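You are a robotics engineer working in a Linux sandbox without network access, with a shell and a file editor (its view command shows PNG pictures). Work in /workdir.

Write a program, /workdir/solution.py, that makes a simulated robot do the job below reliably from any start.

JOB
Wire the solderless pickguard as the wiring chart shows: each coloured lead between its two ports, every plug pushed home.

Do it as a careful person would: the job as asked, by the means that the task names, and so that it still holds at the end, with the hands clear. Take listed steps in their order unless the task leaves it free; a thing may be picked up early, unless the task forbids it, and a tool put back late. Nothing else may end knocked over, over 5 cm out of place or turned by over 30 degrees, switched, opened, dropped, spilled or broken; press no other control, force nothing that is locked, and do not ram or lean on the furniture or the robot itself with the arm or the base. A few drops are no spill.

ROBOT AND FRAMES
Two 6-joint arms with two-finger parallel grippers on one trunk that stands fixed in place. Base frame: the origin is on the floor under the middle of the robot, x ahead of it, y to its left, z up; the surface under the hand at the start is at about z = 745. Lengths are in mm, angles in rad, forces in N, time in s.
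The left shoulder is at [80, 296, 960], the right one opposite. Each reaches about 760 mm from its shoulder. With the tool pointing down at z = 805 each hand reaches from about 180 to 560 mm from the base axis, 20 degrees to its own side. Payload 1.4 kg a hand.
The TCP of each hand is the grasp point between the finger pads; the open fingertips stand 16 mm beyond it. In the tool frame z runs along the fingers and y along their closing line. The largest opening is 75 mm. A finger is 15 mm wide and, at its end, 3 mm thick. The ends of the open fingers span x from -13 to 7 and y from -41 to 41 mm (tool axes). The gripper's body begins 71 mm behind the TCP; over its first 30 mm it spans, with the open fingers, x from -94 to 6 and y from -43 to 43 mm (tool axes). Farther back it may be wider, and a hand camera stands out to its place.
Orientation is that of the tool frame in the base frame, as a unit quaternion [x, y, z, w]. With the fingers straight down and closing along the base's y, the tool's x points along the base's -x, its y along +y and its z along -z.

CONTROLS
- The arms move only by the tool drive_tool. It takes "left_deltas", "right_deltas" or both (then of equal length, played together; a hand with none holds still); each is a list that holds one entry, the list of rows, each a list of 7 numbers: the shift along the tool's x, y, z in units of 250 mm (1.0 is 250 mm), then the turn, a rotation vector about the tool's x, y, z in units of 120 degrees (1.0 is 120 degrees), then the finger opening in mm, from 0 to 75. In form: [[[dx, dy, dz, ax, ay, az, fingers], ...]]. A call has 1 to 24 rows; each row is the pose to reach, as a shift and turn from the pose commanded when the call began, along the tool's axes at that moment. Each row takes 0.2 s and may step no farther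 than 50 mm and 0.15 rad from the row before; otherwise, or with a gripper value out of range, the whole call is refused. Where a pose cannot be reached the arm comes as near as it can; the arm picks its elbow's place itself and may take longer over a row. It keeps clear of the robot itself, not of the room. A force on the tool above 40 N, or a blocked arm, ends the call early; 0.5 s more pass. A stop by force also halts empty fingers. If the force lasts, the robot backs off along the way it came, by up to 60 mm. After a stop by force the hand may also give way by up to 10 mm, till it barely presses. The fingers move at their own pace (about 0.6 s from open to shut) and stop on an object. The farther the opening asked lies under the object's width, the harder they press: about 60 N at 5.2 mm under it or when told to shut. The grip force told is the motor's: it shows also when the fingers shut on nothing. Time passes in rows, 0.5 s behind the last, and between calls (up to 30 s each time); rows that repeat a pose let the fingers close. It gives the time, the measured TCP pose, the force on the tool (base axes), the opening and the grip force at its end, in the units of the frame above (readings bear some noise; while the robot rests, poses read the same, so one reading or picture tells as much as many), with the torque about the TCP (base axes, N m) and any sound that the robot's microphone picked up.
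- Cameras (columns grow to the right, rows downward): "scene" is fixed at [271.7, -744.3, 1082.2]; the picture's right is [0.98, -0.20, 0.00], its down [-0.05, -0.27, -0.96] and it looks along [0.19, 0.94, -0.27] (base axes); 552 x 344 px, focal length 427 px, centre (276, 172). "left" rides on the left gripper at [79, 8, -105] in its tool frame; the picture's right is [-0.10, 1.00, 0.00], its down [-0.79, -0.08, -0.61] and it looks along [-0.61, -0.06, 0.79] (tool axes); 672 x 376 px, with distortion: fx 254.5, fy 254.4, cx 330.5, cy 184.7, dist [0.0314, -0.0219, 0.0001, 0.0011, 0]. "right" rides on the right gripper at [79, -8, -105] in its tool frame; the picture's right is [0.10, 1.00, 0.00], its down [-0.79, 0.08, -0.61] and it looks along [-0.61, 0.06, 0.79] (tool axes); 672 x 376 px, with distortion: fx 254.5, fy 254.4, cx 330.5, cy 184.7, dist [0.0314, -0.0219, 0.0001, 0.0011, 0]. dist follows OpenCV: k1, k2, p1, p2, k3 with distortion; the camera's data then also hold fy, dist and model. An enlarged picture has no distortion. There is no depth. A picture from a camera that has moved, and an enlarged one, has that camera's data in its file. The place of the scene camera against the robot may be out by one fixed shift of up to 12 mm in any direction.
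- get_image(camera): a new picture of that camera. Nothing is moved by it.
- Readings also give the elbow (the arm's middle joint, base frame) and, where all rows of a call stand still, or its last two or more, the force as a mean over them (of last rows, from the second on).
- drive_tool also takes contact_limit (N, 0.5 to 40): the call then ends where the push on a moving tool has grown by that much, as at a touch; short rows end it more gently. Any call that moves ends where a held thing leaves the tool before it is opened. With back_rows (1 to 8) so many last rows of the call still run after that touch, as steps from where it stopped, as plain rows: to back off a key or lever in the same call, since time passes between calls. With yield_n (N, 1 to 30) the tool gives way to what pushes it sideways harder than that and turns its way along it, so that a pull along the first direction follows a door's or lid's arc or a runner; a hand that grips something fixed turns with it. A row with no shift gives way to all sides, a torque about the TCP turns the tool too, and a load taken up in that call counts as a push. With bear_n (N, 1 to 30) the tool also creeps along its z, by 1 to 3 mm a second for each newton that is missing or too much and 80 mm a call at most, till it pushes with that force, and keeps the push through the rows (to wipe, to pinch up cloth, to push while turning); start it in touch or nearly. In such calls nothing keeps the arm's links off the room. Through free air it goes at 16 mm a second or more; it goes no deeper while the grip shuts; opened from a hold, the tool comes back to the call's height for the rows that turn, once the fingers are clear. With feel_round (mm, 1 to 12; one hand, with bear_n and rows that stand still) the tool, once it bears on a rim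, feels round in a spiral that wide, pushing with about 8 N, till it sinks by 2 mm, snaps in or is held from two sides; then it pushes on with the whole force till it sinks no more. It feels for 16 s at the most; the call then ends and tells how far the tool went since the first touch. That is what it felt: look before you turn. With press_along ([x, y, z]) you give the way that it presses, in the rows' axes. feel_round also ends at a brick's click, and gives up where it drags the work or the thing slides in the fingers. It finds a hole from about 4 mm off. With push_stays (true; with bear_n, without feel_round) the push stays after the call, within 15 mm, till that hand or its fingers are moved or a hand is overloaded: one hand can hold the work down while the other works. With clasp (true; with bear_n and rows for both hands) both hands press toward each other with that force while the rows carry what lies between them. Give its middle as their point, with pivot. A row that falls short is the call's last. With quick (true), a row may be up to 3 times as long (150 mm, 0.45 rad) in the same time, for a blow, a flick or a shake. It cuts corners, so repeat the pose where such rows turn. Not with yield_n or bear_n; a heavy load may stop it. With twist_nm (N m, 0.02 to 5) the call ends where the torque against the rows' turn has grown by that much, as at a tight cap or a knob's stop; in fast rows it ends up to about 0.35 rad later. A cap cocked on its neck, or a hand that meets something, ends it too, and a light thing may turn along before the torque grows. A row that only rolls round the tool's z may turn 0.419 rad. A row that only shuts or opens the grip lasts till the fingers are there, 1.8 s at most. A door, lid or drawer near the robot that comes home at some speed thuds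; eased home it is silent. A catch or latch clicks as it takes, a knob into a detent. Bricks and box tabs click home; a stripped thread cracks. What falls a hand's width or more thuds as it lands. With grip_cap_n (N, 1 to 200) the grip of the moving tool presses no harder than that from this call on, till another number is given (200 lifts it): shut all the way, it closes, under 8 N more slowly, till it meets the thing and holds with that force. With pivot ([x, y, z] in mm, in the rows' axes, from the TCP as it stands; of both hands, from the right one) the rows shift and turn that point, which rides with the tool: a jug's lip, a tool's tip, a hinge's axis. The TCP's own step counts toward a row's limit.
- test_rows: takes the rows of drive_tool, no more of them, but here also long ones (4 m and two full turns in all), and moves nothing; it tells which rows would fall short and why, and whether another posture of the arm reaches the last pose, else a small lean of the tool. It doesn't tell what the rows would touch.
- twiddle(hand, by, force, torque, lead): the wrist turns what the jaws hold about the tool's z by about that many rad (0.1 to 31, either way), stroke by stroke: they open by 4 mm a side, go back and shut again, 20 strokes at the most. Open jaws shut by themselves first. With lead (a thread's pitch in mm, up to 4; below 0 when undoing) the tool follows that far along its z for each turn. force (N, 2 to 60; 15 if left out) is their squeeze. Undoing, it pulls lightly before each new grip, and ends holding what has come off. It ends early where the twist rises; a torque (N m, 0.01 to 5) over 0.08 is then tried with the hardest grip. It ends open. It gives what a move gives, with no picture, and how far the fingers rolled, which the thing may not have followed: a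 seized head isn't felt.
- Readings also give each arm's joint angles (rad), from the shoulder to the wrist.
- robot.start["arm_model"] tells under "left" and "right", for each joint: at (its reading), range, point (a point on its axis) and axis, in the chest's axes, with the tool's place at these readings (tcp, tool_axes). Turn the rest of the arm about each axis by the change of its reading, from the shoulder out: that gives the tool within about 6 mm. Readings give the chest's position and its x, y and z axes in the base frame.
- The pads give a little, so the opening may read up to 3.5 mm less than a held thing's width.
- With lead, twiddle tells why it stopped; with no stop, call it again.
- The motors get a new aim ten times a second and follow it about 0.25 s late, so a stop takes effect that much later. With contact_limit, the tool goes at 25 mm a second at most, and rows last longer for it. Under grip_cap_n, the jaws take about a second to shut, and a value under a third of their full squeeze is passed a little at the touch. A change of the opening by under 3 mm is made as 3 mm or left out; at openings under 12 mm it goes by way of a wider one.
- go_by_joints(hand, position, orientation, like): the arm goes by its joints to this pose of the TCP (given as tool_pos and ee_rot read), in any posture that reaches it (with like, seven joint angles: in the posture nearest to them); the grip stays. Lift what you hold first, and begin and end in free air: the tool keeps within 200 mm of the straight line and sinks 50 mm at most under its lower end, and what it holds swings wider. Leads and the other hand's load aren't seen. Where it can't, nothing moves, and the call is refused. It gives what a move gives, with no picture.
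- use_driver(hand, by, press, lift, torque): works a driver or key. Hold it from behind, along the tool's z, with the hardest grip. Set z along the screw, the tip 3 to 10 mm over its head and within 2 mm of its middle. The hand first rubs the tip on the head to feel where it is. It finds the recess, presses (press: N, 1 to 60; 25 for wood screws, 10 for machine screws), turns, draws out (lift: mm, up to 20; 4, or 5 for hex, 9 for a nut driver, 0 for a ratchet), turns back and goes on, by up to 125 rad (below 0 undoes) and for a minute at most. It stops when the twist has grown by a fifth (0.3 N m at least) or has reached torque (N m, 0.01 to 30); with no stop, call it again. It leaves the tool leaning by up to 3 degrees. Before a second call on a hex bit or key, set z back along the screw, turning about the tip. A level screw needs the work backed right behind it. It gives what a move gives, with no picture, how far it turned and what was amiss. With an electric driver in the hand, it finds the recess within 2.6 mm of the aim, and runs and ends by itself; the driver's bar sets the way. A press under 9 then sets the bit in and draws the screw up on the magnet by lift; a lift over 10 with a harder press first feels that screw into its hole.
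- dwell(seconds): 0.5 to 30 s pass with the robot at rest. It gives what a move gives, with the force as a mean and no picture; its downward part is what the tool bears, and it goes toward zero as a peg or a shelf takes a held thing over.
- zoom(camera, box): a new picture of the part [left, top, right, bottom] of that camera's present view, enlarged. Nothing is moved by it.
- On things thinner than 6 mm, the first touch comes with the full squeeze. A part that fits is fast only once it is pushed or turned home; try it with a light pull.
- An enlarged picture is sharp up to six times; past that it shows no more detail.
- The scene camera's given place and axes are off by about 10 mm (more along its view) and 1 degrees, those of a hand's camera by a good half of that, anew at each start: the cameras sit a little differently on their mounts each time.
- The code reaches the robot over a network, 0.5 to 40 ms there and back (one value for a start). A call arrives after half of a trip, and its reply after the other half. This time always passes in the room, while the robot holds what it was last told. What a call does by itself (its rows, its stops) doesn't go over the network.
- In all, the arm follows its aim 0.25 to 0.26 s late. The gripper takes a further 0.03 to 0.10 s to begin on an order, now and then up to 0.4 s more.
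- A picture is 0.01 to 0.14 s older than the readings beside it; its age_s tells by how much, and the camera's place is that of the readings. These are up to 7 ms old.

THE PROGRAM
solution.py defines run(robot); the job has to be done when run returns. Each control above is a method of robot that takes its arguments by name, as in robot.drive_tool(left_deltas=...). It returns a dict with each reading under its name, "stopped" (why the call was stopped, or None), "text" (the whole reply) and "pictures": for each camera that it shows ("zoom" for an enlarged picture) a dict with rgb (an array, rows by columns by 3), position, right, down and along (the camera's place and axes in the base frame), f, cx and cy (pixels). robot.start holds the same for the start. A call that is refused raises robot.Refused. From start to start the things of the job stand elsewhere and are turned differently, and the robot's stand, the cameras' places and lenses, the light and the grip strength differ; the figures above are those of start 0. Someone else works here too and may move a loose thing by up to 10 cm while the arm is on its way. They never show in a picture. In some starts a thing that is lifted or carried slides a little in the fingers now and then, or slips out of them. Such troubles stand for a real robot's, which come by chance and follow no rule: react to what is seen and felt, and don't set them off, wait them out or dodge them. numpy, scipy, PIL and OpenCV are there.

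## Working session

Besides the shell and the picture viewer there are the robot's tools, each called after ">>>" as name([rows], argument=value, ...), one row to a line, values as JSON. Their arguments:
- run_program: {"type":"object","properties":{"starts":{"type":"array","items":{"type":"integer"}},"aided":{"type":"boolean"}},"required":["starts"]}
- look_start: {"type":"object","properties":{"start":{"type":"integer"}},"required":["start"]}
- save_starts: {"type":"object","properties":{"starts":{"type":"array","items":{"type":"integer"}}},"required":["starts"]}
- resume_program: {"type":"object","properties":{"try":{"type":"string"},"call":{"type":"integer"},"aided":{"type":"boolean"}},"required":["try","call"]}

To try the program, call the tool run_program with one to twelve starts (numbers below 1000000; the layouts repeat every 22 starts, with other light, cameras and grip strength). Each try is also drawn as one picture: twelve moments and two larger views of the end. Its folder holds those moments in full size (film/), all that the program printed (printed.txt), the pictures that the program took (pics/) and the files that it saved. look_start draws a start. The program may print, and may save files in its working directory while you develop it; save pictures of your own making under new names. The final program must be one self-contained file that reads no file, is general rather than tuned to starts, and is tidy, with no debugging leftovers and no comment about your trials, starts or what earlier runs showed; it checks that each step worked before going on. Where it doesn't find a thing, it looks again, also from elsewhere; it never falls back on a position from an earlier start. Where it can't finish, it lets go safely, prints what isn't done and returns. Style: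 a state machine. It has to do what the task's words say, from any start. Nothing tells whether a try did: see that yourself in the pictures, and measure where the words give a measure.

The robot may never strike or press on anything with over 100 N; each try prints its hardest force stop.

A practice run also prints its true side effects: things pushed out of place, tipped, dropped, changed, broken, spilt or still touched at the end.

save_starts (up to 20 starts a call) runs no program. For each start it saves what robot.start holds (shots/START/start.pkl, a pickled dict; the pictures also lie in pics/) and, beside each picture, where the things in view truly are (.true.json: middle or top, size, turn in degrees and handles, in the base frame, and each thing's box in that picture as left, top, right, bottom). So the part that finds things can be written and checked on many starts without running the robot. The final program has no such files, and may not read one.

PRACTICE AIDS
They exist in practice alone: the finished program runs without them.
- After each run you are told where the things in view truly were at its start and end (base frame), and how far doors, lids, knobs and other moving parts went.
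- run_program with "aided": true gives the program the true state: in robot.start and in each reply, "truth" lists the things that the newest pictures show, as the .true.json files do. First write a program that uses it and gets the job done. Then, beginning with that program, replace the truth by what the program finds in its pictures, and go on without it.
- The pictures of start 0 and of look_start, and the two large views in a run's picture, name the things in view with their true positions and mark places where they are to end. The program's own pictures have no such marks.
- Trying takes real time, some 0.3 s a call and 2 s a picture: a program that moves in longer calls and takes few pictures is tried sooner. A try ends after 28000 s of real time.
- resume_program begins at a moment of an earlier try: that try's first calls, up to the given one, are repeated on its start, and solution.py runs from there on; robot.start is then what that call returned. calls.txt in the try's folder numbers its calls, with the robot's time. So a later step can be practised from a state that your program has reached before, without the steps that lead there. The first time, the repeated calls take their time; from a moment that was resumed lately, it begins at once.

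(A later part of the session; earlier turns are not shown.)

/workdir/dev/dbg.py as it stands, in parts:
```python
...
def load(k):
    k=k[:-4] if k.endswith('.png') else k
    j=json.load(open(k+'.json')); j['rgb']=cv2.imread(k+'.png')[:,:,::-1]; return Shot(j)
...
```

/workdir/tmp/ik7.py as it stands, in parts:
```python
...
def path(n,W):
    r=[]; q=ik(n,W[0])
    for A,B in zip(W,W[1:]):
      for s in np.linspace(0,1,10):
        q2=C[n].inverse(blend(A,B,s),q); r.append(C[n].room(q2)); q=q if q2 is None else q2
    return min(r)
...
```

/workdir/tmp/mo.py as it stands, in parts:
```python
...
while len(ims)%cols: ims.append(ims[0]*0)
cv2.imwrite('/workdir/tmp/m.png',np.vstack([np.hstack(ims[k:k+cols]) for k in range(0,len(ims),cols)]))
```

>>> run_program(starts=[48,49,43,36,39,45,53,47,63,59,44,38])

```text
start 48: the program ran to its end; ended at 1226 s after 1034 calls; force stops 1, the hardest at 40 N; side effects: none; picture: runs/032_start48/film.png
truly, at the start (base frame, mm): white lead middle [470.0, 176.0, 759.0]; white plug middle [390.0, 176.0, 758.0], turned 0.0 degrees; white plug middle [550.0, 176.0, 758.0], turned 180.0 degrees; yellow lead middle [470.0, 100.0, 759.0]; yellow plug middle [390.0, 100.0, 758.0], turned 0.0 degrees; yellow plug middle [550.0, 100.0, 758.0], turned 180.0 degrees; red lead middle [470.0, 214.0, 759.0]; red plug middle [390.0, 214.0, 758.0], turned 0.0 degrees; red plug middle [550.0, 214.0, 758.0], turned 180.0 degrees; blue lead middle [470.0, 138.0, 759.0]; blue plug middle [390.0, 138.0, 758.0], turned 0.0 degrees; blue plug middle [550.0, 138.0, 758.0], turned 180.0 degrees; green lead middle [470.0, -386.0, 759.0]; green plug middle [390.0, -386.0, 758.0], turned 0.0 degrees; green plug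 middle [550.0, -386.0, 758.0], turned 180.0 degrees; orange lead middle [470.0, -310.0, 759.0]
truly, at the end (base frame, mm): white lead middle [490.0, 6.0, 796.0]; white plug middle [433.0, -6.0, 801.0], turned 0.0 degrees; white plug middle [490.0, -15.0, 801.0], turned 0.0 degrees; yellow lead middle [495.0, -40.0, 801.0]; yellow plug middle [433.0, -34.0, 801.0], turned 0.0 degrees; yellow plug middle [490.0, -73.0, 801.0], turned 0.0 degrees; red lead middle [495.0, -87.0, 807.0]; red plug middle [433.0, -62.0, 801.0], turned 0.0 degrees; red plug middle [490.0, -131.0, 801.0], turned 0.0 degrees; blue lead middle [471.0, -126.0, 799.0]; blue plug middle [433.0, -90.0, 801.0], turned 0.0 degrees; blue plug middle [450.0, -129.0, 801.0], turned 1.0 degrees; green lead middle [453.0, -164.0, 799.0]; green plug middle [413.0, -186.0, 801.0], turned 1.0 degrees; green plug middle [417.0, -143.0, 801.0], turned 1.0 degrees; orange lead middle [428.0, -227.0, 799.0]
the purple plug is not in VOLUME OUT
CHOOSE: the ports of the purple lead are out of reach
CHOOSE: the ports of the purple lead are out of reach
CHOOSE: the ports of the purple lead are out of reach
CHOOSE: the ports of the purple lead are out of reach
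CHOOSE: the ports of the purple lead are out of reach
CHOOSE: the ports of the purple lead are out of reach
CHOOSE: the ports of the purple lead are out of reach
Not done: the purple lead is not wired.

start 49: the program ran to its end; ended at 918 s after 734 calls; force stops 0; side effects: none; picture: runs/032_start49/film.png
truly, at the start (base frame, mm): white lead middle [420.0, 176.0, 759.0]; white plug middle [340.0, 176.0, 758.0], turned 0.0 degrees; white plug middle [500.0, 176.0, 758.0], turned 180.0 degrees; yellow lead middle [420.0, 100.0, 759.0]; yellow plug middle [340.0, 100.0, 758.0], turned 0.0 degrees; yellow plug middle [500.0, 100.0, 758.0], turned 180.0 degrees; red lead middle [420.0, 214.0, 759.0]; red plug middle [340.0, 214.0, 758.0], turned 0.0 degrees; red plug middle [500.0, 214.0, 758.0], turned 180.0 degrees; blue lead middle [420.0, 138.0, 759.0]; blue plug middle [340.0, 138.0, 758.0], turned 0.0 degrees; blue plug middle [500.0, 138.0, 758.0], turned 180.0 degrees; green lead middle [420.0, -386.0, 759.0]; green plug middle [340.0, -386.0, 758.0], turned 0.0 degrees; green plug middle [500.0, -386.0, 758.0], turned 180.0 degrees; orange lead middle [420.0, -310.0, 759.0]
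truly, at the end (base frame, mm): white lead middle [440.0, 6.0, 796.0]; white plug middle [383.0, -6.0, 801.0], turned 1.0 degrees; white plug middle [440.0, -15.0, 801.0], turned 1.0 degrees; yellow lead middle [445.0, -40.0, 801.0]; yellow plug middle [383.0, -34.0, 801.0], turned 0.0 degrees; yellow plug middle [440.0, -73.0, 801.0], turned 0.0 degrees; red lead middle [445.0, -86.0, 806.0]; red plug middle [383.0, -62.0, 801.0], turned 0.0 degrees; red plug middle [440.0, -131.0, 801.0], turned 0.0 degrees; blue lead middle [420.0, -126.0, 798.0]; blue plug middle [383.0, -90.0, 801.0], turned 0.0 degrees; blue plug middle [400.0, -129.0, 801.0], turned 1.0 degrees; green lead middle [393.0, -177.0, 791.0]; green plug middle [363.0, -186.0, 801.0], turned 1.0 degrees; green plug middle [367.0, -143.0, 801.0], turned 0.0 degrees; orange lead middle [376.0, -233.0, 797.0]
All leads are wired and pushed home.

start 43: the program ran to its end; ended at 1194 s after 993 calls; force stops 0; side effects: none; picture: runs/032_start43/film.png
truly, at the start (base frame, mm): white lead middle [420.0, 176.0, 759.0]; white plug middle [340.0, 176.0, 758.0], turned 0.0 degrees; white plug middle [500.0, 176.0, 758.0], turned 180.0 degrees; yellow lead middle [420.0, 100.0, 759.0]; yellow plug middle [340.0, 100.0, 758.0], turned 0.0 degrees; yellow plug middle [500.0, 100.0, 758.0], turned 180.0 degrees; red lead middle [420.0, 214.0, 759.0]; red plug middle [340.0, 214.0, 758.0], turned 0.0 degrees; red plug middle [500.0, 214.0, 758.0], turned 180.0 degrees; blue lead middle [420.0, 138.0, 759.0]; blue plug middle [340.0, 138.0, 758.0], turned 0.0 degrees; blue plug middle [500.0, 138.0, 758.0], turned 180.0 degrees; green lead middle [420.0, -386.0, 759.0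]; green plug middle [340.0, -386.0, 758.0], turned 0.0 degrees; green plug middle [500.0, -386.0, 758.0], turned 180.0 degrees; orange lead middle [420.0, -310.0, 759.0]
truly, at the end (base frame, mm): white lead middle [440.0, 6.0, 796.0]; white plug middle [383.0, -6.0, 801.0], turned 0.0 degrees; white plug middle [440.0, -15.0, 801.0], turned 1.0 degrees; yellow lead middle [445.0, -40.0, 801.0]; yellow plug middle [383.0, -34.0, 801.0], turned 1.0 degrees; yellow plug middle [440.0, -73.0, 801.0], turned 1.0 degrees; red lead middle [445.0, -86.0, 807.0]; red plug middle [383.0, -62.0, 801.0], turned 0.0 degrees; red plug middle [440.0, -131.0, 801.0], turned 1.0 degrees; blue lead middle [420.0, -126.0, 798.0]; blue plug middle [383.0, -90.0, 801.0], turned 0.0 degrees; blue plug middle [400.0, -129.0, 801.0], turned 1.0 degrees; green lead middle [404.0, -164.0, 799.0]; green plug middle [363.0, -186.0, 801.0], turned 1.0 degrees; green plug middle [367.0, -143.0, 801.0], turned 1.0 degrees; orange lead middle [378.0, -227.0, 798.0]
All leads are wired and pushed home.

start 36: the program ran to its end; ended at 987 s after 779 calls; force stops 0; side effects: none; picture: runs/032_start36/film.png
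truly, at the start (base frame, mm): white lead middle [470.0, 226.0, 759.0]; white plug middle [390.0, 226.0, 758.0], turned 0.0 degrees; white plug middle [550.0, 226.0, 758.0], turned 180.0 degrees; yellow lead middle [470.0, 150.0, 759.0]; yellow plug middle [390.0, 150.0, 758.0], turned 0.0 degrees; yellow plug middle [550.0, 150.0, 758.0], turned 180.0 degrees; red lead middle [470.0, 264.0, 759.0]; red plug middle [390.0, 264.0, 758.0], turned 0.0 degrees; red plug middle [550.0, 264.0, 758.0], turned 180.0 degrees; blue lead middle [470.0, 188.0, 759.0]; blue plug middle [390.0, 188.0, 758.0], turned 0.0 degrees; blue plug middle [550.0, 188.0, 758.0], turned 180.0 degrees; green lead middle [470.0, -336.0, 759.0]; green plug middle [390.0, -336.0, 758.0], turned 0.0 degrees; green plug middle [550.0, -336.0, 758.0], turned 180.0 degrees; orange lead middle [470.0, -260.0, 759.0]
truly, at the end (base frame, mm): white lead middle [490.0, 56.0, 795.0]; white plug middle [433.0, 44.0, 801.0], turned 1.0 degrees; white plug middle [490.0, 35.0, 801.0], turned 1.0 degrees; yellow lead middle [495.0, 10.0, 801.0]; yellow plug middle [433.0, 16.0, 801.0], turned 0.0 degrees; yellow plug middle [490.0, -23.0, 801.0], turned 1.0 degrees; red lead middle [495.0, -36.0, 807.0]; red plug middle [433.0, -12.0, 801.0], turned 0.0 degrees; red plug middle [490.0, -81.0, 801.0], turned 0.0 degrees; blue lead middle [471.0, -76.0, 798.0]; blue plug middle [433.0, -40.0, 801.0], turned 0.0 degrees; blue plug middle [450.0, -79.0, 801.0], turned 0.0 degrees; green lead middle [443.0, -127.0, 791.0]; green plug middle [413.0, -136.0, 801.0], turned 1.0 degrees; green plug middle [417.0, -93.0, 801.0], turned 0.0 degrees; orange lead middle [426.0, -183.0, 797.0]
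All leads are wired and pushed home.

start 39: the program ran to its end; ended at 740 s after 582 calls; force stops 0; side effects: none; picture: runs/032_start39/film.png
truly, at the start (base frame, mm): white lead middle [370.0, 276.0, 759.0]; white plug middle [290.0, 276.0, 758.0], turned 0.0 degrees; white plug middle [450.0, 276.0, 758.0], turned 180.0 degrees; yellow lead middle [370.0, 200.0, 759.0]; yellow plug middle [290.0, 200.0, 758.0], turned 0.0 degrees; yellow plug middle [450.0, 200.0, 758.0], turned 180.0 degrees; red lead middle [370.0, 314.0, 759.0]; red plug middle [290.0, 314.0, 758.0], turned 0.0 degrees; red plug middle [450.0, 314.0, 758.0], turned 180.0 degrees; blue lead middle [370.0, 238.0, 759.0]; blue plug middle [290.0, 238.0, 758.0], turned 0.0 degrees; blue plug middle [450.0, 238.0, 758.0], turned 180.0 degrees; green lead middle [370.0, -286.0, 759.0]; green plug middle [290.0, -286.0, 758.0], turned 0.0 degrees; green plug middle [450.0, -286.0, 758.0], turned 180.0 degrees; orange lead middle [370.0, -210.0, 759.0]
truly, at the end (base frame, mm): white lead middle [390.0, 106.0, 795.0]; white plug middle [333.0, 94.0, 801.0], turned 1.0 degrees; white plug middle [390.0, 85.0, 801.0], turned 1.0 degrees; yellow lead middle [396.0, 60.0, 802.0]; yellow plug middle [333.0, 66.0, 801.0], turned 0.0 degrees; yellow plug middle [390.0, 27.0, 801.0], turned 0.0 degrees; red lead middle [395.0, 14.0, 806.0]; red plug middle [333.0, 38.0, 801.0], turned 0.0 degrees; red plug middle [390.0, -31.0, 801.0], turned 0.0 degrees; blue lead middle [370.0, -26.0, 798.0]; blue plug middle [333.0, 10.0, 801.0], turned 0.0 degrees; blue plug middle [350.0, -29.0, 801.0], turned 1.0 degrees; green lead middle [343.0, -77.0, 791.0]; green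 plug middle [313.0, -86.0, 801.0], turned 1.0 degrees; green plug middle [317.0, -43.0, 801.0], turned 1.0 degrees; orange lead middle [322.0, -135.0, 794.0]
All leads are wired and pushed home.

start 45: the program ran to its end; ended at 840 s after 667 calls; force stops 0; side effects: none; picture: runs/032_start45/film.png
truly, at the start (base frame, mm): white lead middle [470.0, 276.0, 759.0]; white plug middle [390.0, 276.0, 758.0], turned 0.0 degrees; white plug middle [550.0, 276.0, 758.0], turned 180.0 degrees; yellow lead middle [470.0, 200.0, 759.0]; yellow plug middle [390.0, 200.0, 758.0], turned 0.0 degrees; yellow plug middle [550.0, 200.0, 758.0], turned 180.0 degrees; red lead middle [470.0, 314.0, 759.0]; red plug middle [390.0, 314.0, 758.0], turned 0.0 degrees; red plug middle [550.0, 314.0, 758.0], turned 180.0 degrees; blue lead middle [470.0, 238.0, 759.0]; blue plug middle [390.0, 238.0, 758.0], turned 0.0 degrees; blue plug middle [550.0, 238.0, 758.0], turned 180.0 degrees; green lead middle [470.0, -286.0, 759.0]; green plug middle [390.0, -286.0, 758.0], turned 0.0 degrees; green plug middle [550.0, -286.0, 758.0], turned 180.0 degrees; orange lead middle [470.0, -210.0, 759.0]
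truly, at the end (base frame, mm): white lead middle [485.0, 68.0, 804.0]; white plug middle [490.0, 85.0, 801.0], turned 0.0 degrees; white plug middle [433.0, 94.0, 801.0], turned 1.0 degrees; yellow lead middle [490.0, 66.0, 805.0]; yellow plug middle [433.0, 66.0, 801.0], turned 0.0 degrees; yellow plug middle [490.0, 27.0, 801.0], turned 1.0 degrees; red lead middle [495.0, 14.0, 807.0]; red plug middle [433.0, 38.0, 801.0], turned 0.0 degrees; red plug middle [490.0, -31.0, 801.0], turned 1.0 degrees; blue lead middle [470.0, -26.0, 798.0]; blue plug middle [433.0, 10.0, 801.0], turned 0.0 degrees; blue plug middle [450.0, -29.0, 801.0], turned 1.0 degrees; green lead middle [444.0, -77.0, 791.0]; green plug middle [413.0, -86.0, 801.0], turned 1.0 degrees; green plug middle [417.0, -43.0, 801.0], turned 0.0 degrees; orange lead middle [422.0, -136.0, 794.0]
All leads are wired and pushed home.

start 53: the program ran to its end; ended at 1098 s after 848 calls; force stops 0; side effects: none; picture: runs/032_start53/film.png
truly, at the start (base frame, mm): white lead middle [470.0, 276.0, 759.0]; white plug middle [390.0, 276.0, 758.0], turned 0.0 degrees; white plug middle [550.0, 276.0, 758.0], turned 180.0 degrees; yellow lead middle [470.0, 200.0, 759.0]; yellow plug middle [390.0, 200.0, 758.0], turned 0.0 degrees; yellow plug middle [550.0, 200.0, 758.0], turned 180.0 degrees; red lead middle [470.0, 314.0, 759.0]; red plug middle [390.0, 314.0, 758.0], turned 0.0 degrees; red plug middle [550.0, 314.0, 758.0], turned 180.0 degrees; blue lead middle [470.0, 238.0, 759.0]; blue plug middle [390.0, 238.0, 758.0], turned 0.0 degrees; blue plug middle [550.0, 238.0, 758.0], turned 180.0 degrees; green lead middle [470.0, -286.0, 759.0]; green plug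 middle [390.0, -286.0, 758.0], turned 0.0 degrees; green plug middle [550.0, -286.0, 758.0], turned 180.0 degrees; orange lead middle [470.0, -210.0, 759.0]
truly, at the end (base frame, mm): white lead middle [486.0, 69.0, 805.0]; white plug middle [490.0, 85.0, 801.0], turned 0.0 degrees; white plug middle [433.0, 94.0, 801.0], turned 1.0 degrees; yellow lead middle [490.0, 66.0, 805.0]; yellow plug middle [433.0, 66.0, 801.0], turned 0.0 degrees; yellow plug middle [490.0, 27.0, 801.0], turned 1.0 degrees; red lead middle [495.0, 14.0, 807.0]; red plug middle [433.0, 38.0, 801.0], turned 0.0 degrees; red plug middle [490.0, -31.0, 801.0], turned 0.0 degrees; blue lead middle [470.0, -26.0, 798.0]; blue plug middle [433.0, 10.0, 801.0], turned 0.0 degrees; blue plug middle [450.0, -29.0, 801.0], turned 1.0 degrees; green lead middle [443.0, -77.0, 791.0]; green plug middle [413.0, -86.0, 801.0], turned 1.0 degrees; green plug middle [417.0, -43.0, 801.0], turned 0.0 degrees; orange lead middle [415.0, -134.0, 788.0]
SEAT: the orange plug does not go into TREBLE OUT
CATCH: the left hand cannot reach where it is to go
RECOVER: the left hand cannot reach where it is to go
CATCH: the left hand cannot reach where it is to go
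RECOVER: the left hand cannot reach where it is to go
CATCH: the orange plug hangs out of reach
All leads are wired and pushed home.

start 47: the program ran to its end; ended at 880 s after 692 calls; force stops 0; side effects: none; picture: runs/032_start47/film.png
truly, at the start (base frame, mm): white lead middle [470.0, 326.0, 759.0]; white plug middle [390.0, 326.0, 758.0], turned 0.0 degrees; white plug middle [550.0, 326.0, 758.0], turned -180.0 degrees; yellow lead middle [470.0, 250.0, 759.0]; yellow plug middle [390.0, 250.0, 758.0], turned 0.0 degrees; yellow plug middle [550.0, 250.0, 758.0], turned -180.0 degrees; red lead middle [470.0, 364.0, 759.0]; red plug middle [390.0, 364.0, 758.0], turned 0.0 degrees; red plug middle [550.0, 364.0, 758.0], turned -180.0 degrees; blue lead middle [470.0, 288.0, 759.0]; blue plug middle [390.0, 288.0, 758.0], turned 0.0 degrees; blue plug middle [550.0, 288.0, 758.0], turned -180.0 degrees; green lead middle [470.0, -236.0, 759.0]; green plug middle [390.0, -236.0, 758.0], turned 0.0 degrees; green plug middle [550.0, -236.0, 758.0], turned -180.0 degrees; orange lead middle [470.0, -160.0, 759.0]
truly, at the end (base frame, mm): white lead middle [491.0, 131.0, 818.0]; white plug middle [490.0, 135.0, 801.0], turned 1.0 degrees; white plug middle [433.0, 144.0, 801.0], turned 1.0 degrees; yellow lead middle [484.0, 85.0, 812.0]; yellow plug middle [490.0, 77.0, 801.0], turned 1.0 degrees; yellow plug middle [433.0, 116.0, 801.0], turned 0.0 degrees; red lead middle [494.0, 65.0, 802.0]; red plug middle [433.0, 88.0, 801.0], turned 0.0 degrees; red plug middle [490.0, 19.0, 801.0], turned 0.0 degrees; blue lead middle [470.0, 24.0, 798.0]; blue plug middle [433.0, 60.0, 801.0], turned 1.0 degrees; blue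 plug middle [450.0, 21.0, 801.0], turned 0.0 degrees; green lead middle [443.0, -27.0, 791.0]; green plug middle [413.0, -36.0, 801.0], turned 1.0 degrees; green plug middle [417.0, 7.0, 801.0], turned 0.0 degrees; orange lead middle [422.0, -86.0, 794.0]
All leads are wired and pushed home.

start 63: the program ran to its end; ended at 781 s after 616 calls; force stops 0; side effects: none; picture: runs/032_start63/film.png
truly, at the start (base frame, mm): white lead middle [420.0, 376.0, 759.0]; white plug middle [340.0, 376.0, 758.0], turned 0.0 degrees; white plug middle [500.0, 376.0, 758.0], turned 180.0 degrees; yellow lead middle [420.0, 300.0, 759.0]; yellow plug middle [340.0, 300.0, 758.0], turned 0.0 degrees; yellow plug middle [500.0, 300.0, 758.0], turned 180.0 degrees; red lead middle [420.0, 414.0, 759.0]; red plug middle [340.0, 414.0, 758.0], turned 0.0 degrees; red plug middle [500.0, 414.0, 758.0], turned 180.0 degrees; blue lead middle [420.0, 338.0, 759.0]; blue plug middle [340.0, 338.0, 758.0], turned 0.0 degrees; blue plug middle [500.0, 338.0, 758.0], turned 180.0 degrees; green lead middle [420.0, -186.0, 759.0]; green plug middle [340.0, -186.0, 758.0], turned 0.0 degrees; green plug middle [500.0, -186.0, 758.0], turned 180.0 degrees; orange lead middle [420.0, -110.0, 759.0]
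truly, at the end (base frame, mm): white lead middle [441.0, 183.0, 818.0]; white plug middle [440.0, 185.0, 801.0], turned 0.0 degrees; white plug middle [383.0, 194.0, 801.0], turned 0.0 degrees; yellow lead middle [434.0, 135.0, 812.0]; yellow plug middle [440.0, 127.0, 801.0], turned 0.0 degrees; yellow plug middle [383.0, 166.0, 801.0], turned 1.0 degrees; red lead middle [444.0, 115.0, 802.0]; red plug middle [383.0, 138.0, 801.0], turned 1.0 degrees; red plug middle [440.0, 69.0, 801.0], turned 1.0 degrees; blue lead middle [420.0, 74.0, 798.0]; blue plug middle [383.0, 110.0, 801.0], turned 1.0 degrees; blue plug middle [400.0, 71.0, 801.0], turned 1.0 degrees; green lead middle [394.0, 23.0, 791.0]; green plug middle [363.0, 14.0, 801.0], turned 1.0 degrees; green plug middle [367.0, 57.0, 801.0], turned 0.0 degrees; orange lead middle [372.0, -36.0, 794.0]
All leads are wired and pushed home.

start 59: the program ran to its end; ended at 762 s after 589 calls; force stops 0; side effects: none; picture: runs/032_start59/film.png
truly, at the start (base frame, mm): white lead middle [370.0, 226.0, 759.0]; white plug middle [290.0, 226.0, 758.0], turned 0.0 degrees; white plug middle [450.0, 226.0, 758.0], turned 180.0 degrees; yellow lead middle [370.0, 150.0, 759.0]; yellow plug middle [290.0, 150.0, 758.0], turned 0.0 degrees; yellow plug middle [450.0, 150.0, 758.0], turned 180.0 degrees; red lead middle [370.0, 264.0, 759.0]; red plug middle [290.0, 264.0, 758.0], turned 0.0 degrees; red plug middle [450.0, 264.0, 758.0], turned 180.0 degrees; blue lead middle [370.0, 188.0, 759.0]; blue plug middle [290.0, 188.0, 758.0], turned 0.0 degrees; blue plug middle [450.0, 188.0, 758.0], turned 180.0 degrees; green lead middle [370.0, -336.0, 759.0]; green plug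 middle [290.0, -336.0, 758.0], turned 0.0 degrees; green plug middle [450.0, -336.0, 758.0], turned 180.0 degrees; orange lead middle [370.0, -260.0, 759.0]
truly, at the end (base frame, mm): white lead middle [390.0, 56.0, 795.0]; white plug middle [333.0, 44.0, 801.0], turned 0.0 degrees; white plug middle [390.0, 35.0, 801.0], turned 1.0 degrees; yellow lead middle [395.0, 10.0, 801.0]; yellow plug middle [333.0, 16.0, 801.0], turned 0.0 degrees; yellow plug middle [390.0, -23.0, 801.0], turned 0.0 degrees; red lead middle [395.0, -36.0, 806.0]; red plug middle [333.0, -12.0, 801.0], turned 0.0 degrees; red plug middle [390.0, -81.0, 801.0], turned 1.0 degrees; blue lead middle [370.0, -76.0, 798.0]; blue plug middle [333.0, -40.0, 801.0], turned 0.0 degrees; blue plug middle [350.0, -79.0, 801.0], turned 1.0 degrees; green lead middle [344.0, -127.0, 791.0]; green plug middle [313.0, -136.0, 801.0], turned 1.0 degrees; green plug middle [317.0, -93.0, 801.0], turned 0.0 degrees; orange lead middle [322.0, -186.0, 794.0]
All leads are wired and pushed home.

start 44: the program ran to its end; ended at 843 s after 668 calls; force stops 1, the hardest at 40 N; side effects: none; picture: runs/032_start44/film.png
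truly, at the start (base frame, mm): white lead middle [420.0, 326.0, 759.0]; white plug middle [340.0, 326.0, 758.0], turned 0.0 degrees; white plug middle [500.0, 326.0, 758.0], turned 180.0 degrees; yellow lead middle [420.0, 250.0, 759.0]; yellow plug middle [340.0, 250.0, 758.0], turned 0.0 degrees; yellow plug middle [500.0, 250.0, 758.0], turned 180.0 degrees; red lead middle [420.0, 364.0, 759.0]; red plug middle [340.0, 364.0, 758.0], turned 0.0 degrees; red plug middle [500.0, 364.0, 758.0], turned 180.0 degrees; blue lead middle [420.0, 288.0, 759.0]; blue plug middle [340.0, 288.0, 758.0], turned 0.0 degrees; blue plug middle [500.0, 288.0, 758.0], turned 180.0 degrees; green lead middle [420.0, -236.0, 759.0]; green plug middle [340.0, -236.0, 758.0], turned 0.0 degrees; green plug middle [500.0, -236.0, 758.0], turned 180.0 degrees; orange lead middle [420.0, -160.0, 759.0]
truly, at the end (base frame, mm): white lead middle [441.0, 133.0, 817.0]; white plug middle [440.0, 135.0, 801.0], turned 0.0 degrees; white plug middle [383.0, 144.0, 801.0], turned 0.0 degrees; yellow lead middle [440.0, 116.0, 807.0]; yellow plug middle [383.0, 116.0, 801.0], turned 1.0 degrees; yellow plug middle [440.0, 77.0, 801.0], turned 1.0 degrees; red lead middle [445.0, 64.0, 807.0]; red plug middle [383.0, 88.0, 801.0], turned 0.0 degrees; red plug middle [440.0, 19.0, 801.0], turned 1.0 degrees; blue lead middle [420.0, 24.0, 798.0]; blue plug middle [383.0, 60.0, 801.0], turned 0.0 degrees; blue plug middle [400.0, 21.0, 801.0], turned 1.0 degrees; green lead middle [393.0, -27.0, 791.0]; green plug middle [363.0, -36.0, 801.0], turned 1.0 degrees; green plug middle [367.0, 7.0, 801.0], turned 0.0 degrees; orange lead middle [372.0, -86.0, 794.0]
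All leads are wired and pushed home.

start 38: the program ran to its end; ended at 757 s after 601 calls; force stops 0; side effects: none; picture: runs/032_start38/film.png
truly, at the start (base frame, mm): white lead middle [370.0, 326.0, 759.0]; white plug middle [290.0, 326.0, 758.0], turned 0.0 degrees; white plug middle [450.0, 326.0, 758.0], turned 180.0 degrees; yellow lead middle [370.0, 250.0, 759.0]; yellow plug middle [290.0, 250.0, 758.0], turned 0.0 degrees; yellow plug middle [450.0, 250.0, 758.0], turned 180.0 degrees; red lead middle [370.0, 364.0, 759.0]; red plug middle [290.0, 364.0, 758.0], turned 0.0 degrees; red plug middle [450.0, 364.0, 758.0], turned 180.0 degrees; blue lead middle [370.0, 288.0, 759.0]; blue plug middle [290.0, 288.0, 758.0], turned 0.0 degrees; blue plug middle [450.0, 288.0, 758.0], turned 180.0 degrees; green lead middle [370.0, -236.0, 759.0]; green plug middle [290.0, -236.0, 758.0], turned 0.0 degrees; green plug middle [450.0, -236.0, 758.0], turned 180.0 degrees; orange lead middle [370.0, -160.0, 759.0]
truly, at the end (base frame, mm): white lead middle [385.0, 119.0, 804.0]; white plug middle [390.0, 135.0, 801.0], turned 0.0 degrees; white plug middle [333.0, 144.0, 801.0], turned 1.0 degrees; yellow lead middle [390.0, 116.0, 805.0]; yellow plug middle [333.0, 116.0, 801.0], turned 1.0 degrees; yellow plug middle [390.0, 77.0, 801.0], turned 1.0 degrees; red lead middle [395.0, 64.0, 807.0]; red plug middle [333.0, 88.0, 801.0], turned 0.0 degrees; red plug middle [390.0, 19.0, 801.0], turned 1.0 degrees; blue lead middle [370.0, 24.0, 798.0]; blue plug middle [333.0, 60.0, 801.0], turned 0.0 degrees; blue plug middle [350.0, 21.0, 801.0], turned 1.0 degrees; green lead middle [344.0, -27.0, 791.0]; green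 plug middle [313.0, -36.0, 801.0], turned 1.0 degrees; green plug middle [317.0, 7.0, 801.0], turned 0.0 degrees; orange lead middle [322.0, -85.0, 794.0]
All leads are wired and pushed home.
```

```bash
cd /workdir; cp solution.py old/solution_032.py; ls runs/032_start48; ls runs/032_start48/pics | tail -5; ls runs/032_start48/pics | wc -l; head -c 1500 runs/032_start48/calls.txt; cat tmp/rp.py; cat tmp/ov.py
```

```text
calls.txt
film
film.png
pics
printed.txt
solution.py
989_zoom.png
997_zoom.json
997_zoom.png
998_zoom.json
998_zoom.png
880
1 1.6 s drive_tool
2 1.6 s zoom
3 1.7 s zoom
4 3.5 s drive_tool
5 3.5 s zoom
6 3.8 s zoom
7 6.0 s drive_tool
8 6.0 s zoom
9 7.2 s drive_tool
10 7.2 s zoom
11 7.3 s zoom
12 8.6 s drive_tool
13 8.6 s zoom
14 12.3 s drive_tool
15 13.6 s drive_tool
16 13.6 s zoom
17 15.1 s drive_tool
18 15.1 s zoom
19 15.3 s zoom
20 17.5 s drive_tool
21 17.5 s zoom
22 19.0 s drive_tool
23 20.3 s drive_tool
24 20.3 s zoom
25 20.5 s zoom
26 24.8 s drive_tool
27 26.2 s drive_tool
28 30.5 s drive_tool
29 34.0 s drive_tool
30 34.0 s zoom
31 38.8 s drive_tool
32 38.8 s zoom
33 40.7 s drive_tool
34 40.7 s zoom
35 43.2 s drive_tool
36 43.2 s zoom
37 45.2 s drive_tool
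38 45.2 s zoom
39 48.3 s drive_tool
40 51.7 s drive_tool
41 51.7 s zoom
42 51.9 s zoom
43 53.2 s drive_tool
44 53.2 s zoom
45 54.5 s drive_tool
46 54.5 s zoom
47 56.6 s drive_tool
48 56.6 s zoom
49 56.8 s zoom
50 58.8 s drive_tool
51 61.0 s drive_tool
52 65.1 s drive_tool
53 66.0 s drive_tool
54 67.0 s drive_tool
55 68.1 s drive_tool
56 69.2 s drive_tool
57 69.2 s zoom
58 69.4 s zoom
59 70.8 s drive_tool
60 72.2 s drive_tool
61 74.7 s drive_tool
62 74.7 s zoom
63 77.4 s drive_tool
64 77.5 s zoom
65 79.5 s drive_tool
66 79.5 s zoom
67 79.7 s zoom
68 81.9 s drive_tool
69 84.1 s drive_tool
70 88.2 s drive_tool
71 89.1 s drive_tool
72 90.2 s drive_tool
73 91.4 s drive_tool
74 92.5 s drive_tool
75 92.5 s zoom
76 92.7 s zoom
77 94.1 s drive_tool
78 95.5 s drive_tool
79 98.6 s drive_tool
80 101.5 s drive_tool
81 101.5 s zoom
82 102.6 s drive_tool
8# replay helpers
import sys,glob,pickle,time; sys.path.insert(0,'/workdir/dev')
from devlog import *
from dbg import load
def skip(d):
    n=int(open(d+'/notes.txt').readline().split()[0]); return int(n>0 and 'zoom' in open(d+'/calls.txt').read().split('\n')[n-1])
class Run:
    def __init__(s,r):
        s.dir=(glob.glob(f'/workdir/runs/{r}')+glob.glob(f'/workdir/runs/{r}*'))[0]; s.fs=sorted(glob.glob(s.dir+'/pics/*_zoom.png'),key=lambda f:int(f.split('/')[-1].split('_')[0]))
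        s.ev=pickle.load(open(s.dir+'/log.pkl','rb'))
        s.fs=s.fs[skip(s.dir):]
    def shot(s,i):
        sh=load(s.fs[i]); sh.picture={'index':i}; return sh
class FakeHand:
    mask=Hand.mask
    def __init__(s,e,shot):
        s.mount,s.width,s.name,s.read,s._s=e['mount'],e['width'],e['hand'],e['read'],shot; s.bench=Bench(); s.bench.note=s.note; s.close=shot
    def note(s,kind,hand=None,**k): s.noted=k
    def shot(s,*a): return s._s
# ov.py RUN : first CHECK wide pictures of each start
import sys,glob,re,subprocess,os
args=[]
for f in sorted(glob.glob(f'/workdir/runs/{sys.argv[1]}_*/notes.txt')):
    L=open(f).read().split('\n'); i=[k for k,l in enumerate(L) if '== CHECK' in l]
    if not i or (len(sys.argv)>2 and f.split('/')[-2].split('start')[1] not in sys.argv[2:]): continue
    fx=[l for l in L[i[0]:] if '  fix' in l]
    p=[]
    for yy in(40,-90):
        c=[l for l in fx if abs(float(re.search(r'fix \[(.*?)\]',l)[1].split()[1])-yy)<6 and float(re.search(r'fix \[(.*?)\]',l)[1].split()[2])>160][:1]
        p+=[re.search(r'\[(\d+)\] w',l)[1] for l in c]
    args.append(f.split('/')[-2]+':'+','.join(p))
print(args)
subprocess.run(['python','mo.py','4','1.5','0',*args],env=dict(os.environ,CROP='200,20,470,230',GAMMA='.8'))
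```

View /workdir/runs/032_start48/film.png

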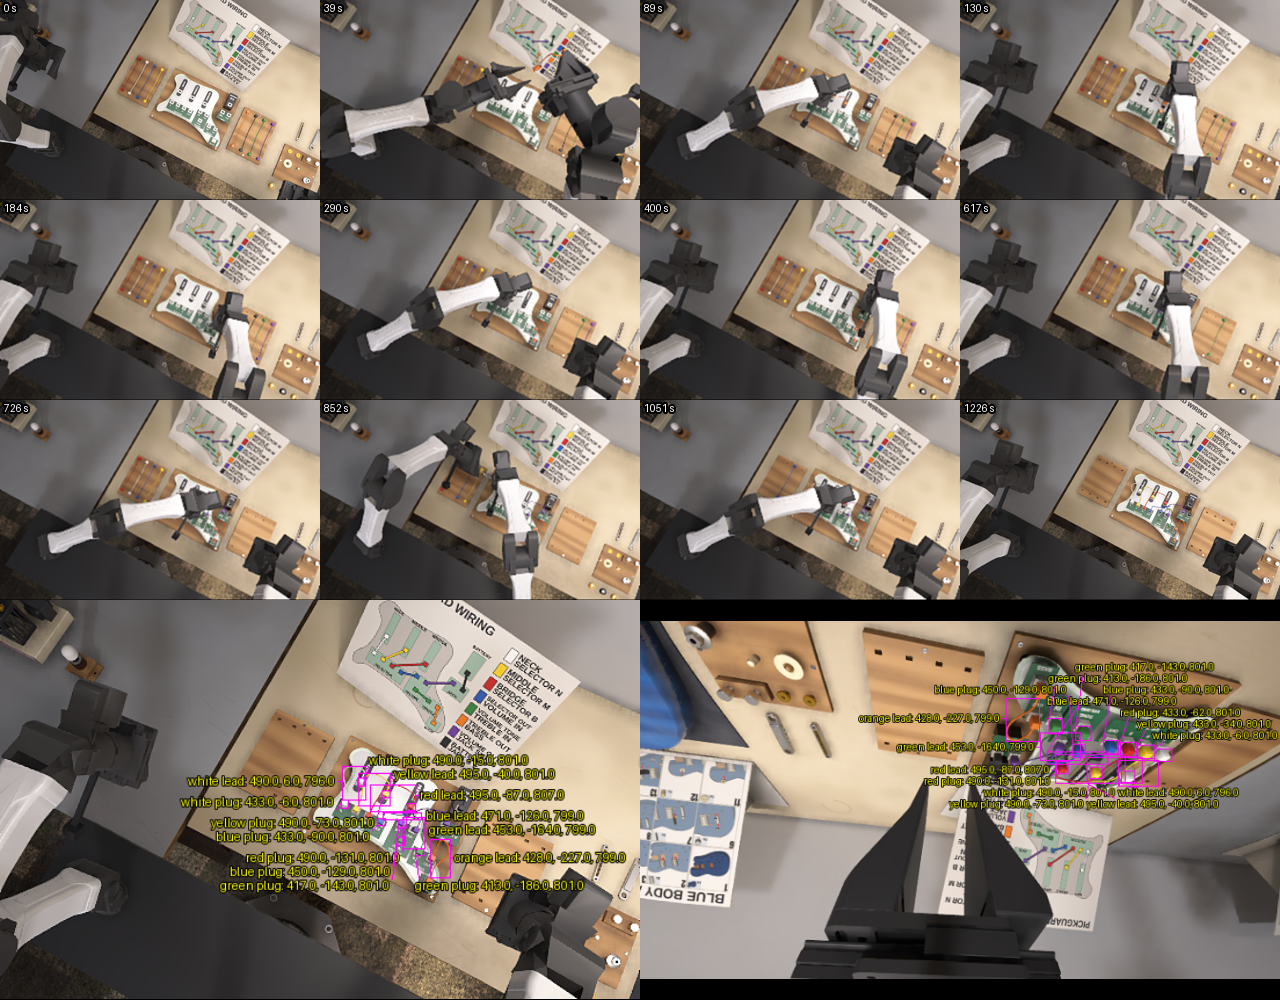

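```bash
cd /workdir; cat > tmp/pv.py <<'E'
# pv.py RUNDIR cols scale a b c | a-b : montage of pictures by file number
import sys,glob,os,cv2,numpy as np
d=glob.glob(f'/workdir/runs/{sys.argv[1]}')[0]; cols=int(sys.argv[2]); sc=float(sys.argv[3])
fs={int(os.path.basename(f).split('_')[0]):f for f in glob.glob(d+'/pics/*_zoom.png')}
ns=[]
for a in sys.argv[4:]:
    if ':' in a: lo,hi=a.split(':'); ns+=sorted(fs)[int(lo) if lo else None:int(hi) if hi else None]
    elif '-' in a: lo,hi=map(int,a.split('-')); ns+=[n for n in sorted(fs) if lo<=n<=hi]
    else: ns.append(int(a))
ims=[]
for n in ns:
    im=cv2.imread(fs[n]); im=(255*(im/255.)**float(os.environ.get('GAMMA',.8))).astype(np.uint8)
    if 'CROP' in os.environ: x0,y0,x1,y1=map(int,os.environ['CROP'].split(',')); im=im[y0:y1,x0:x1]; im=cv2.resize(im,None,fx=sc,fy=sc,interpolation=cv2.INTER_CUBIC)
    else: im=cv2.resize(im,(int(672*sc),int(376*sc)),interpolation=cv2.INTER_AREA)
    cv2.putText(im,str(n),(3,14),0,.5,(0,255,255),1); ims.append(im)
while len(ims)%cols: ims.append(0*ims[0])
cv2.imwrite('/workdir/tmp/m.png',np.vstack([np.hstack(ims[i:i+cols]) for i in range(0,len(ims),cols)])); print(ns)
E
python tmp/pv.py 032_start48 4 0.6 -28:; tail -60 runs/032_start48/calls.txt | tr '\n' ';'
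```

```text
[1024, 1025, 1027, 1029, 1030, 1032, 1033, 1065, 1067, 1068, 1069, 1070, 1071, 1072, 1073, 1074, 1075, 1077, 1079, 1080, 1081, 1082, 1083, 1084, 1085, 1087, 1089, 1090]
975 1177.5 s drive_tool;976 1178.7 s drive_tool;977 1179.8 s drive_tool;978 1181.1 s drive_tool;979 1183.1 s drive_tool;980 1184.2 s drive_tool;981 1185.3 s drive_tool;982 1186.5 s drive_tool;983 1187.6 s drive_tool;984 1188.7 s drive_tool;985 1189.8 s drive_tool;986 1191.0 s drive_tool;987 1192.1 s drive_tool;988 1193.2 s drive_tool;989 1194.3 s drive_tool;990 1195.5 s drive_tool;991 1196.6 s drive_tool;992 1197.7 s drive_tool;993 1198.8 s drive_tool;994 1200.0 s drive_tool;995 1201.1 s drive_tool;996 1202.2 s drive_tool;997 1203.3 s drive_tool;998 1204.5 s drive_tool;999 1205.6 s drive_tool;1000 1206.7 s drive_tool;1001 1207.8 s drive_tool;1002 1209.0 s drive_tool;1003 1210.1 s drive_tool;1004 1212.6 s drive_tool;1005 1212.7 s zoom;1006 1213.5 s drive_tool;1007 1213.5 s zoom;1008 1213.7 s zoom;1009 1213.8 s zoom;1010 1213.9 s zoom;1011 1214.0 s zoom;1012 1214.1 s zoom;1013 1214.2 s zoom;1014 1214.3 s zoom;1015 1214.4 s zoom;1016 1216.0 s drive_tool;1017 1216.1 s zoom;1018 1216.9 s drive_tool;1019 1216.9 s zoom;1020 1217.1 s zoom;1021 1217.2 s zoom;1022 1217.3 s zoom;1023 1217.4 s zoom;1024 1217.5 s zoom;1025 1217.5 s zoom;1026 1219.2 s drive_tool;1027 1219.3 s zoom;1028 1220.3 s drive_tool;1029 1220.3 s zoom;1030 1220.5 s zoom;1031 1221.7 s drive_tool;1032 1222.8 s drive_tool;1033 1224.3 s drive_tool;1034 1226.4 s drive_tool;
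```

View /workdir/tmp/m.png

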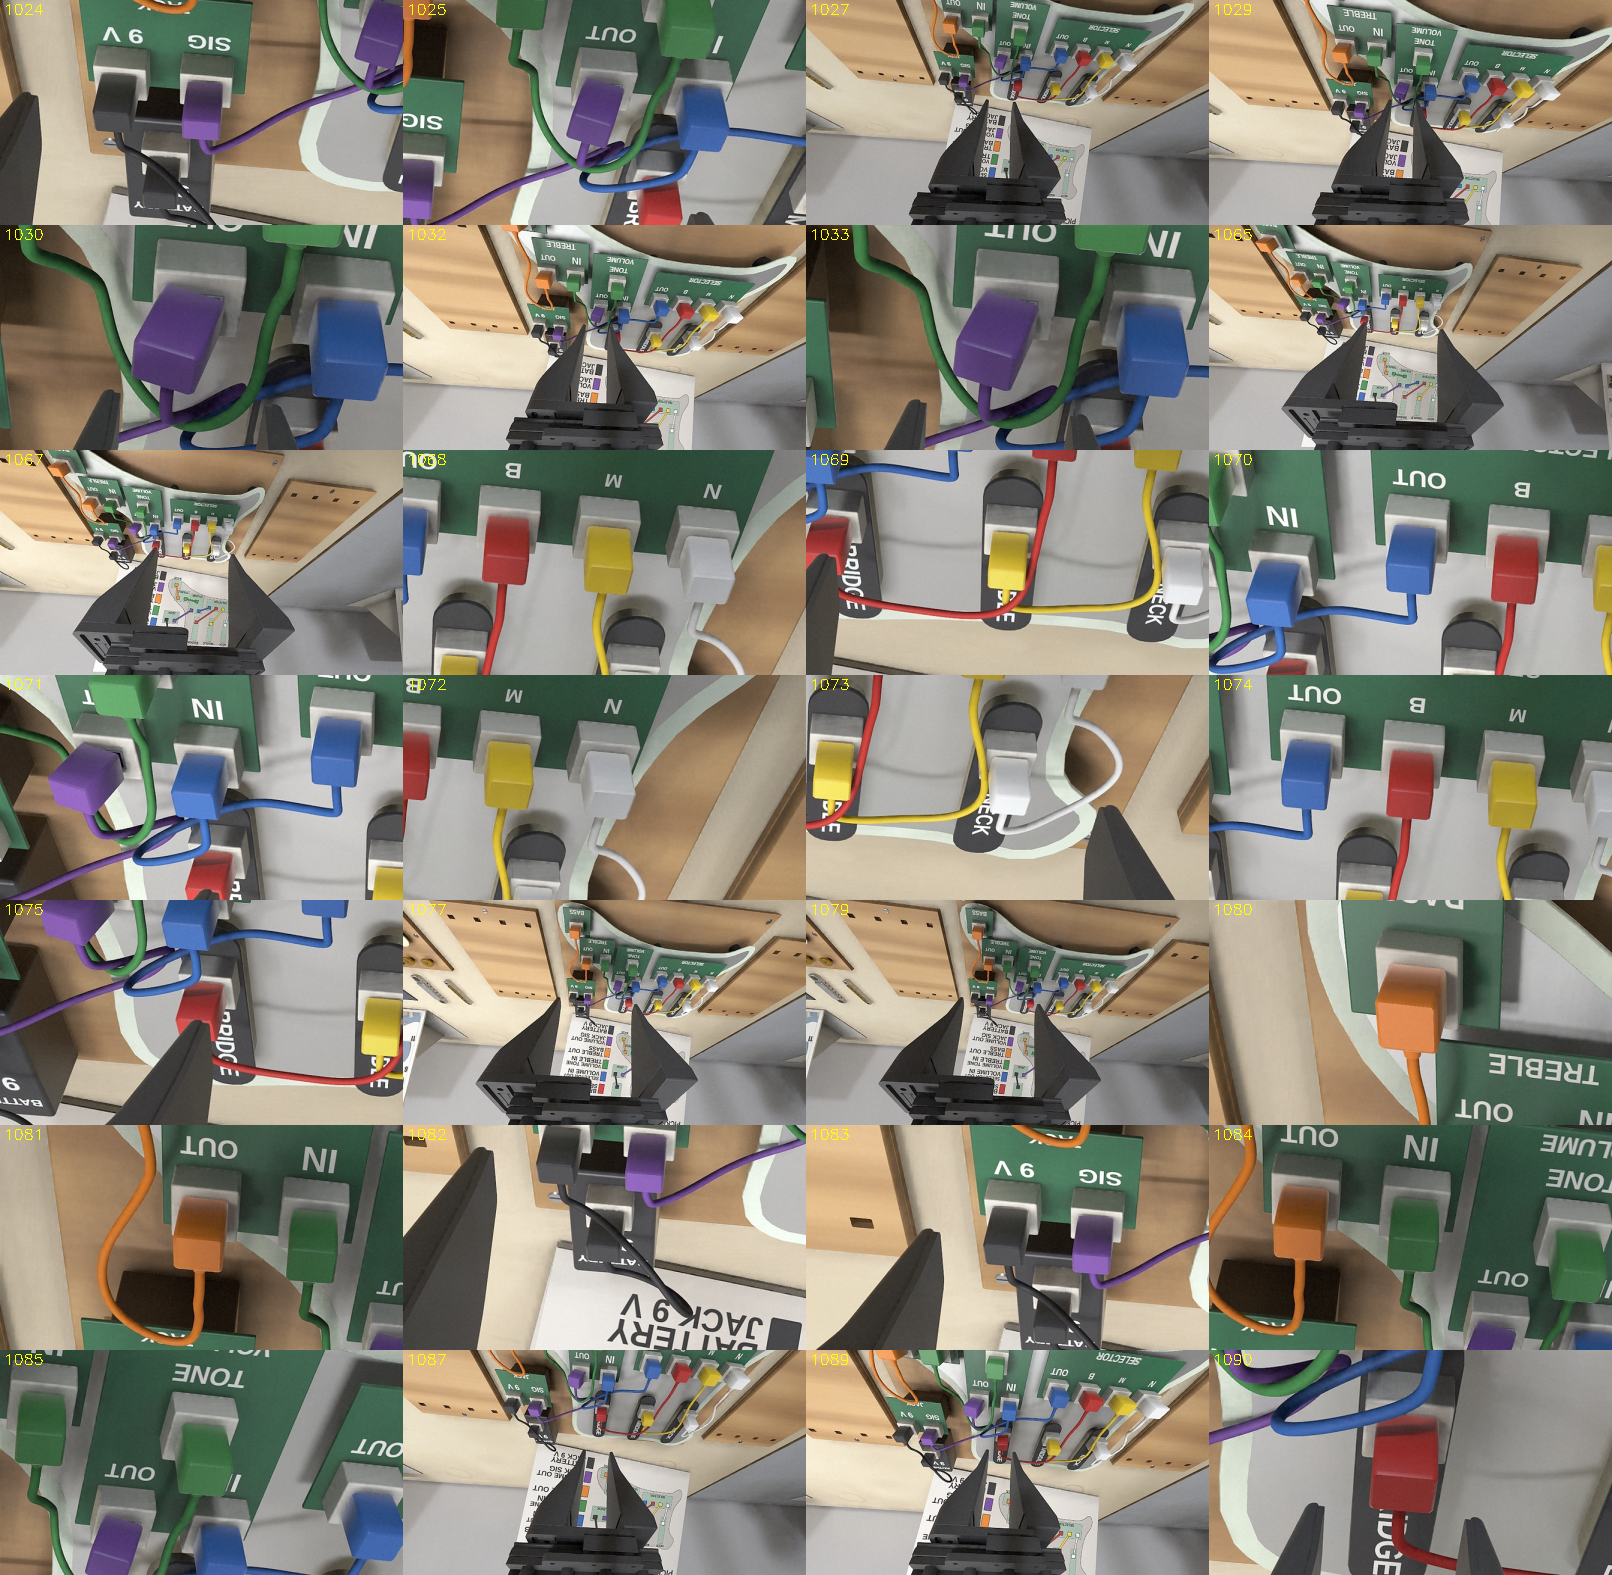

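```bash
cd /workdir; cat > tmp/pt.py <<'E'
# pt.py RUNDIR t0 t1 : zoom pictures with their time, camera and enlargement
import sys,glob,os,json
d=glob.glob(f'/workdir/runs/{sys.argv[1]}')[0]
fs=sorted(glob.glob(d+'/pics/*_zoom.json'),key=lambda f:int(os.path.basename(f).split('_')[0]))
calls=[l.split() for l in open(d+'/calls.txt') if 'zoom' in l]
for f,c in zip(fs,calls):
    j=json.load(open(f))
    if float(sys.argv[2])<=float(c[1])<=float(sys.argv[3]): print(os.path.basename(f).split('_')[0],'call',c[0],'t',c[1],'f',round(j['f']),[round(v) for v in j['position']])
E
python tmp/pt.py 032_start48 480 720 | awk '$7>900' 
```

```text
469 call 426 t 494.1 f 1235 [408, 3, 1084]
471 call 428 t 495.8 f 1027 [433, -17, 1094]
474 call 430 t 498.4 f 1057 [434, -16, 1088]
476 call 432 t 500.6 f 1394 [435, -15, 1088]
487 call 443 t 512.0 f 1404 [388, -132, 911]
495 call 451 t 523.8 f 1404 [389, -134, 900]
505 call 460 t 533.9 f 1394 [336, -17, 919]
514 call 469 t 546.2 f 1394 [337, -14, 906]
523 call 477 t 556.1 f 1392 [332, -36, 923]
533 call 487 t 566.1 f 1404 [336, -36, 918]
539 call 493 t 572.2 f 1404 [354, -130, 917]
547 call 501 t 583.6 f 1404 [353, -132, 904]
555 call 508 t 588.9 f 1396 [391, -136, 924]
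562 call 515 t 595.6 f 1404 [392, -132, 922]
568 call 521 t 601.3 f 1404 [399, -213, 924]
576 call 529 t 613.0 f 1404 [397, -214, 911]
584 call 536 t 618.5 f 1394 [352, -132, 923]
592 call 544 t 626.2 f 1404 [352, -132, 917]
600 call 552 t 640.2 f 1404 [351, -157, 914]
609 call 560 t 651.8 f 1404 [351, -160, 904]
616 call 567 t 658.8 f 1396 [288, -388, 883]
626 call 577 t 668.4 f 1404 [290, -387, 869]
634 call 584 t 687.4 f 1216 [431, -18, 1060]
636 call 586 t 689.5 f 1024 [451, -35, 1073]
638 call 588 t 692.2 f 1034 [452, -35, 1072]
640 call 590 t 694.7 f 1394 [452, -35, 1071]
651 call 601 t 706.7 f 1404 [315, -186, 914]
659 call 609 t 718.3 f 1404 [313, -189, 902]
```

```bash
cd /workdir; python tmp/pv.py 032_start48 4 0.6 583 584 591 592 594 596 599 600 608 609 650 651 658 659 660-675
```

```text
Traceback (most recent call last):
  File "/workdir/tmp/pv.py", line 12, in <module>
    im=cv2.imread(fs[n]); im=(255*(im/255.)**float(os.environ.get('GAMMA',.8))).astype(np.uint8)
                  ~~^^^
KeyError: 594
```

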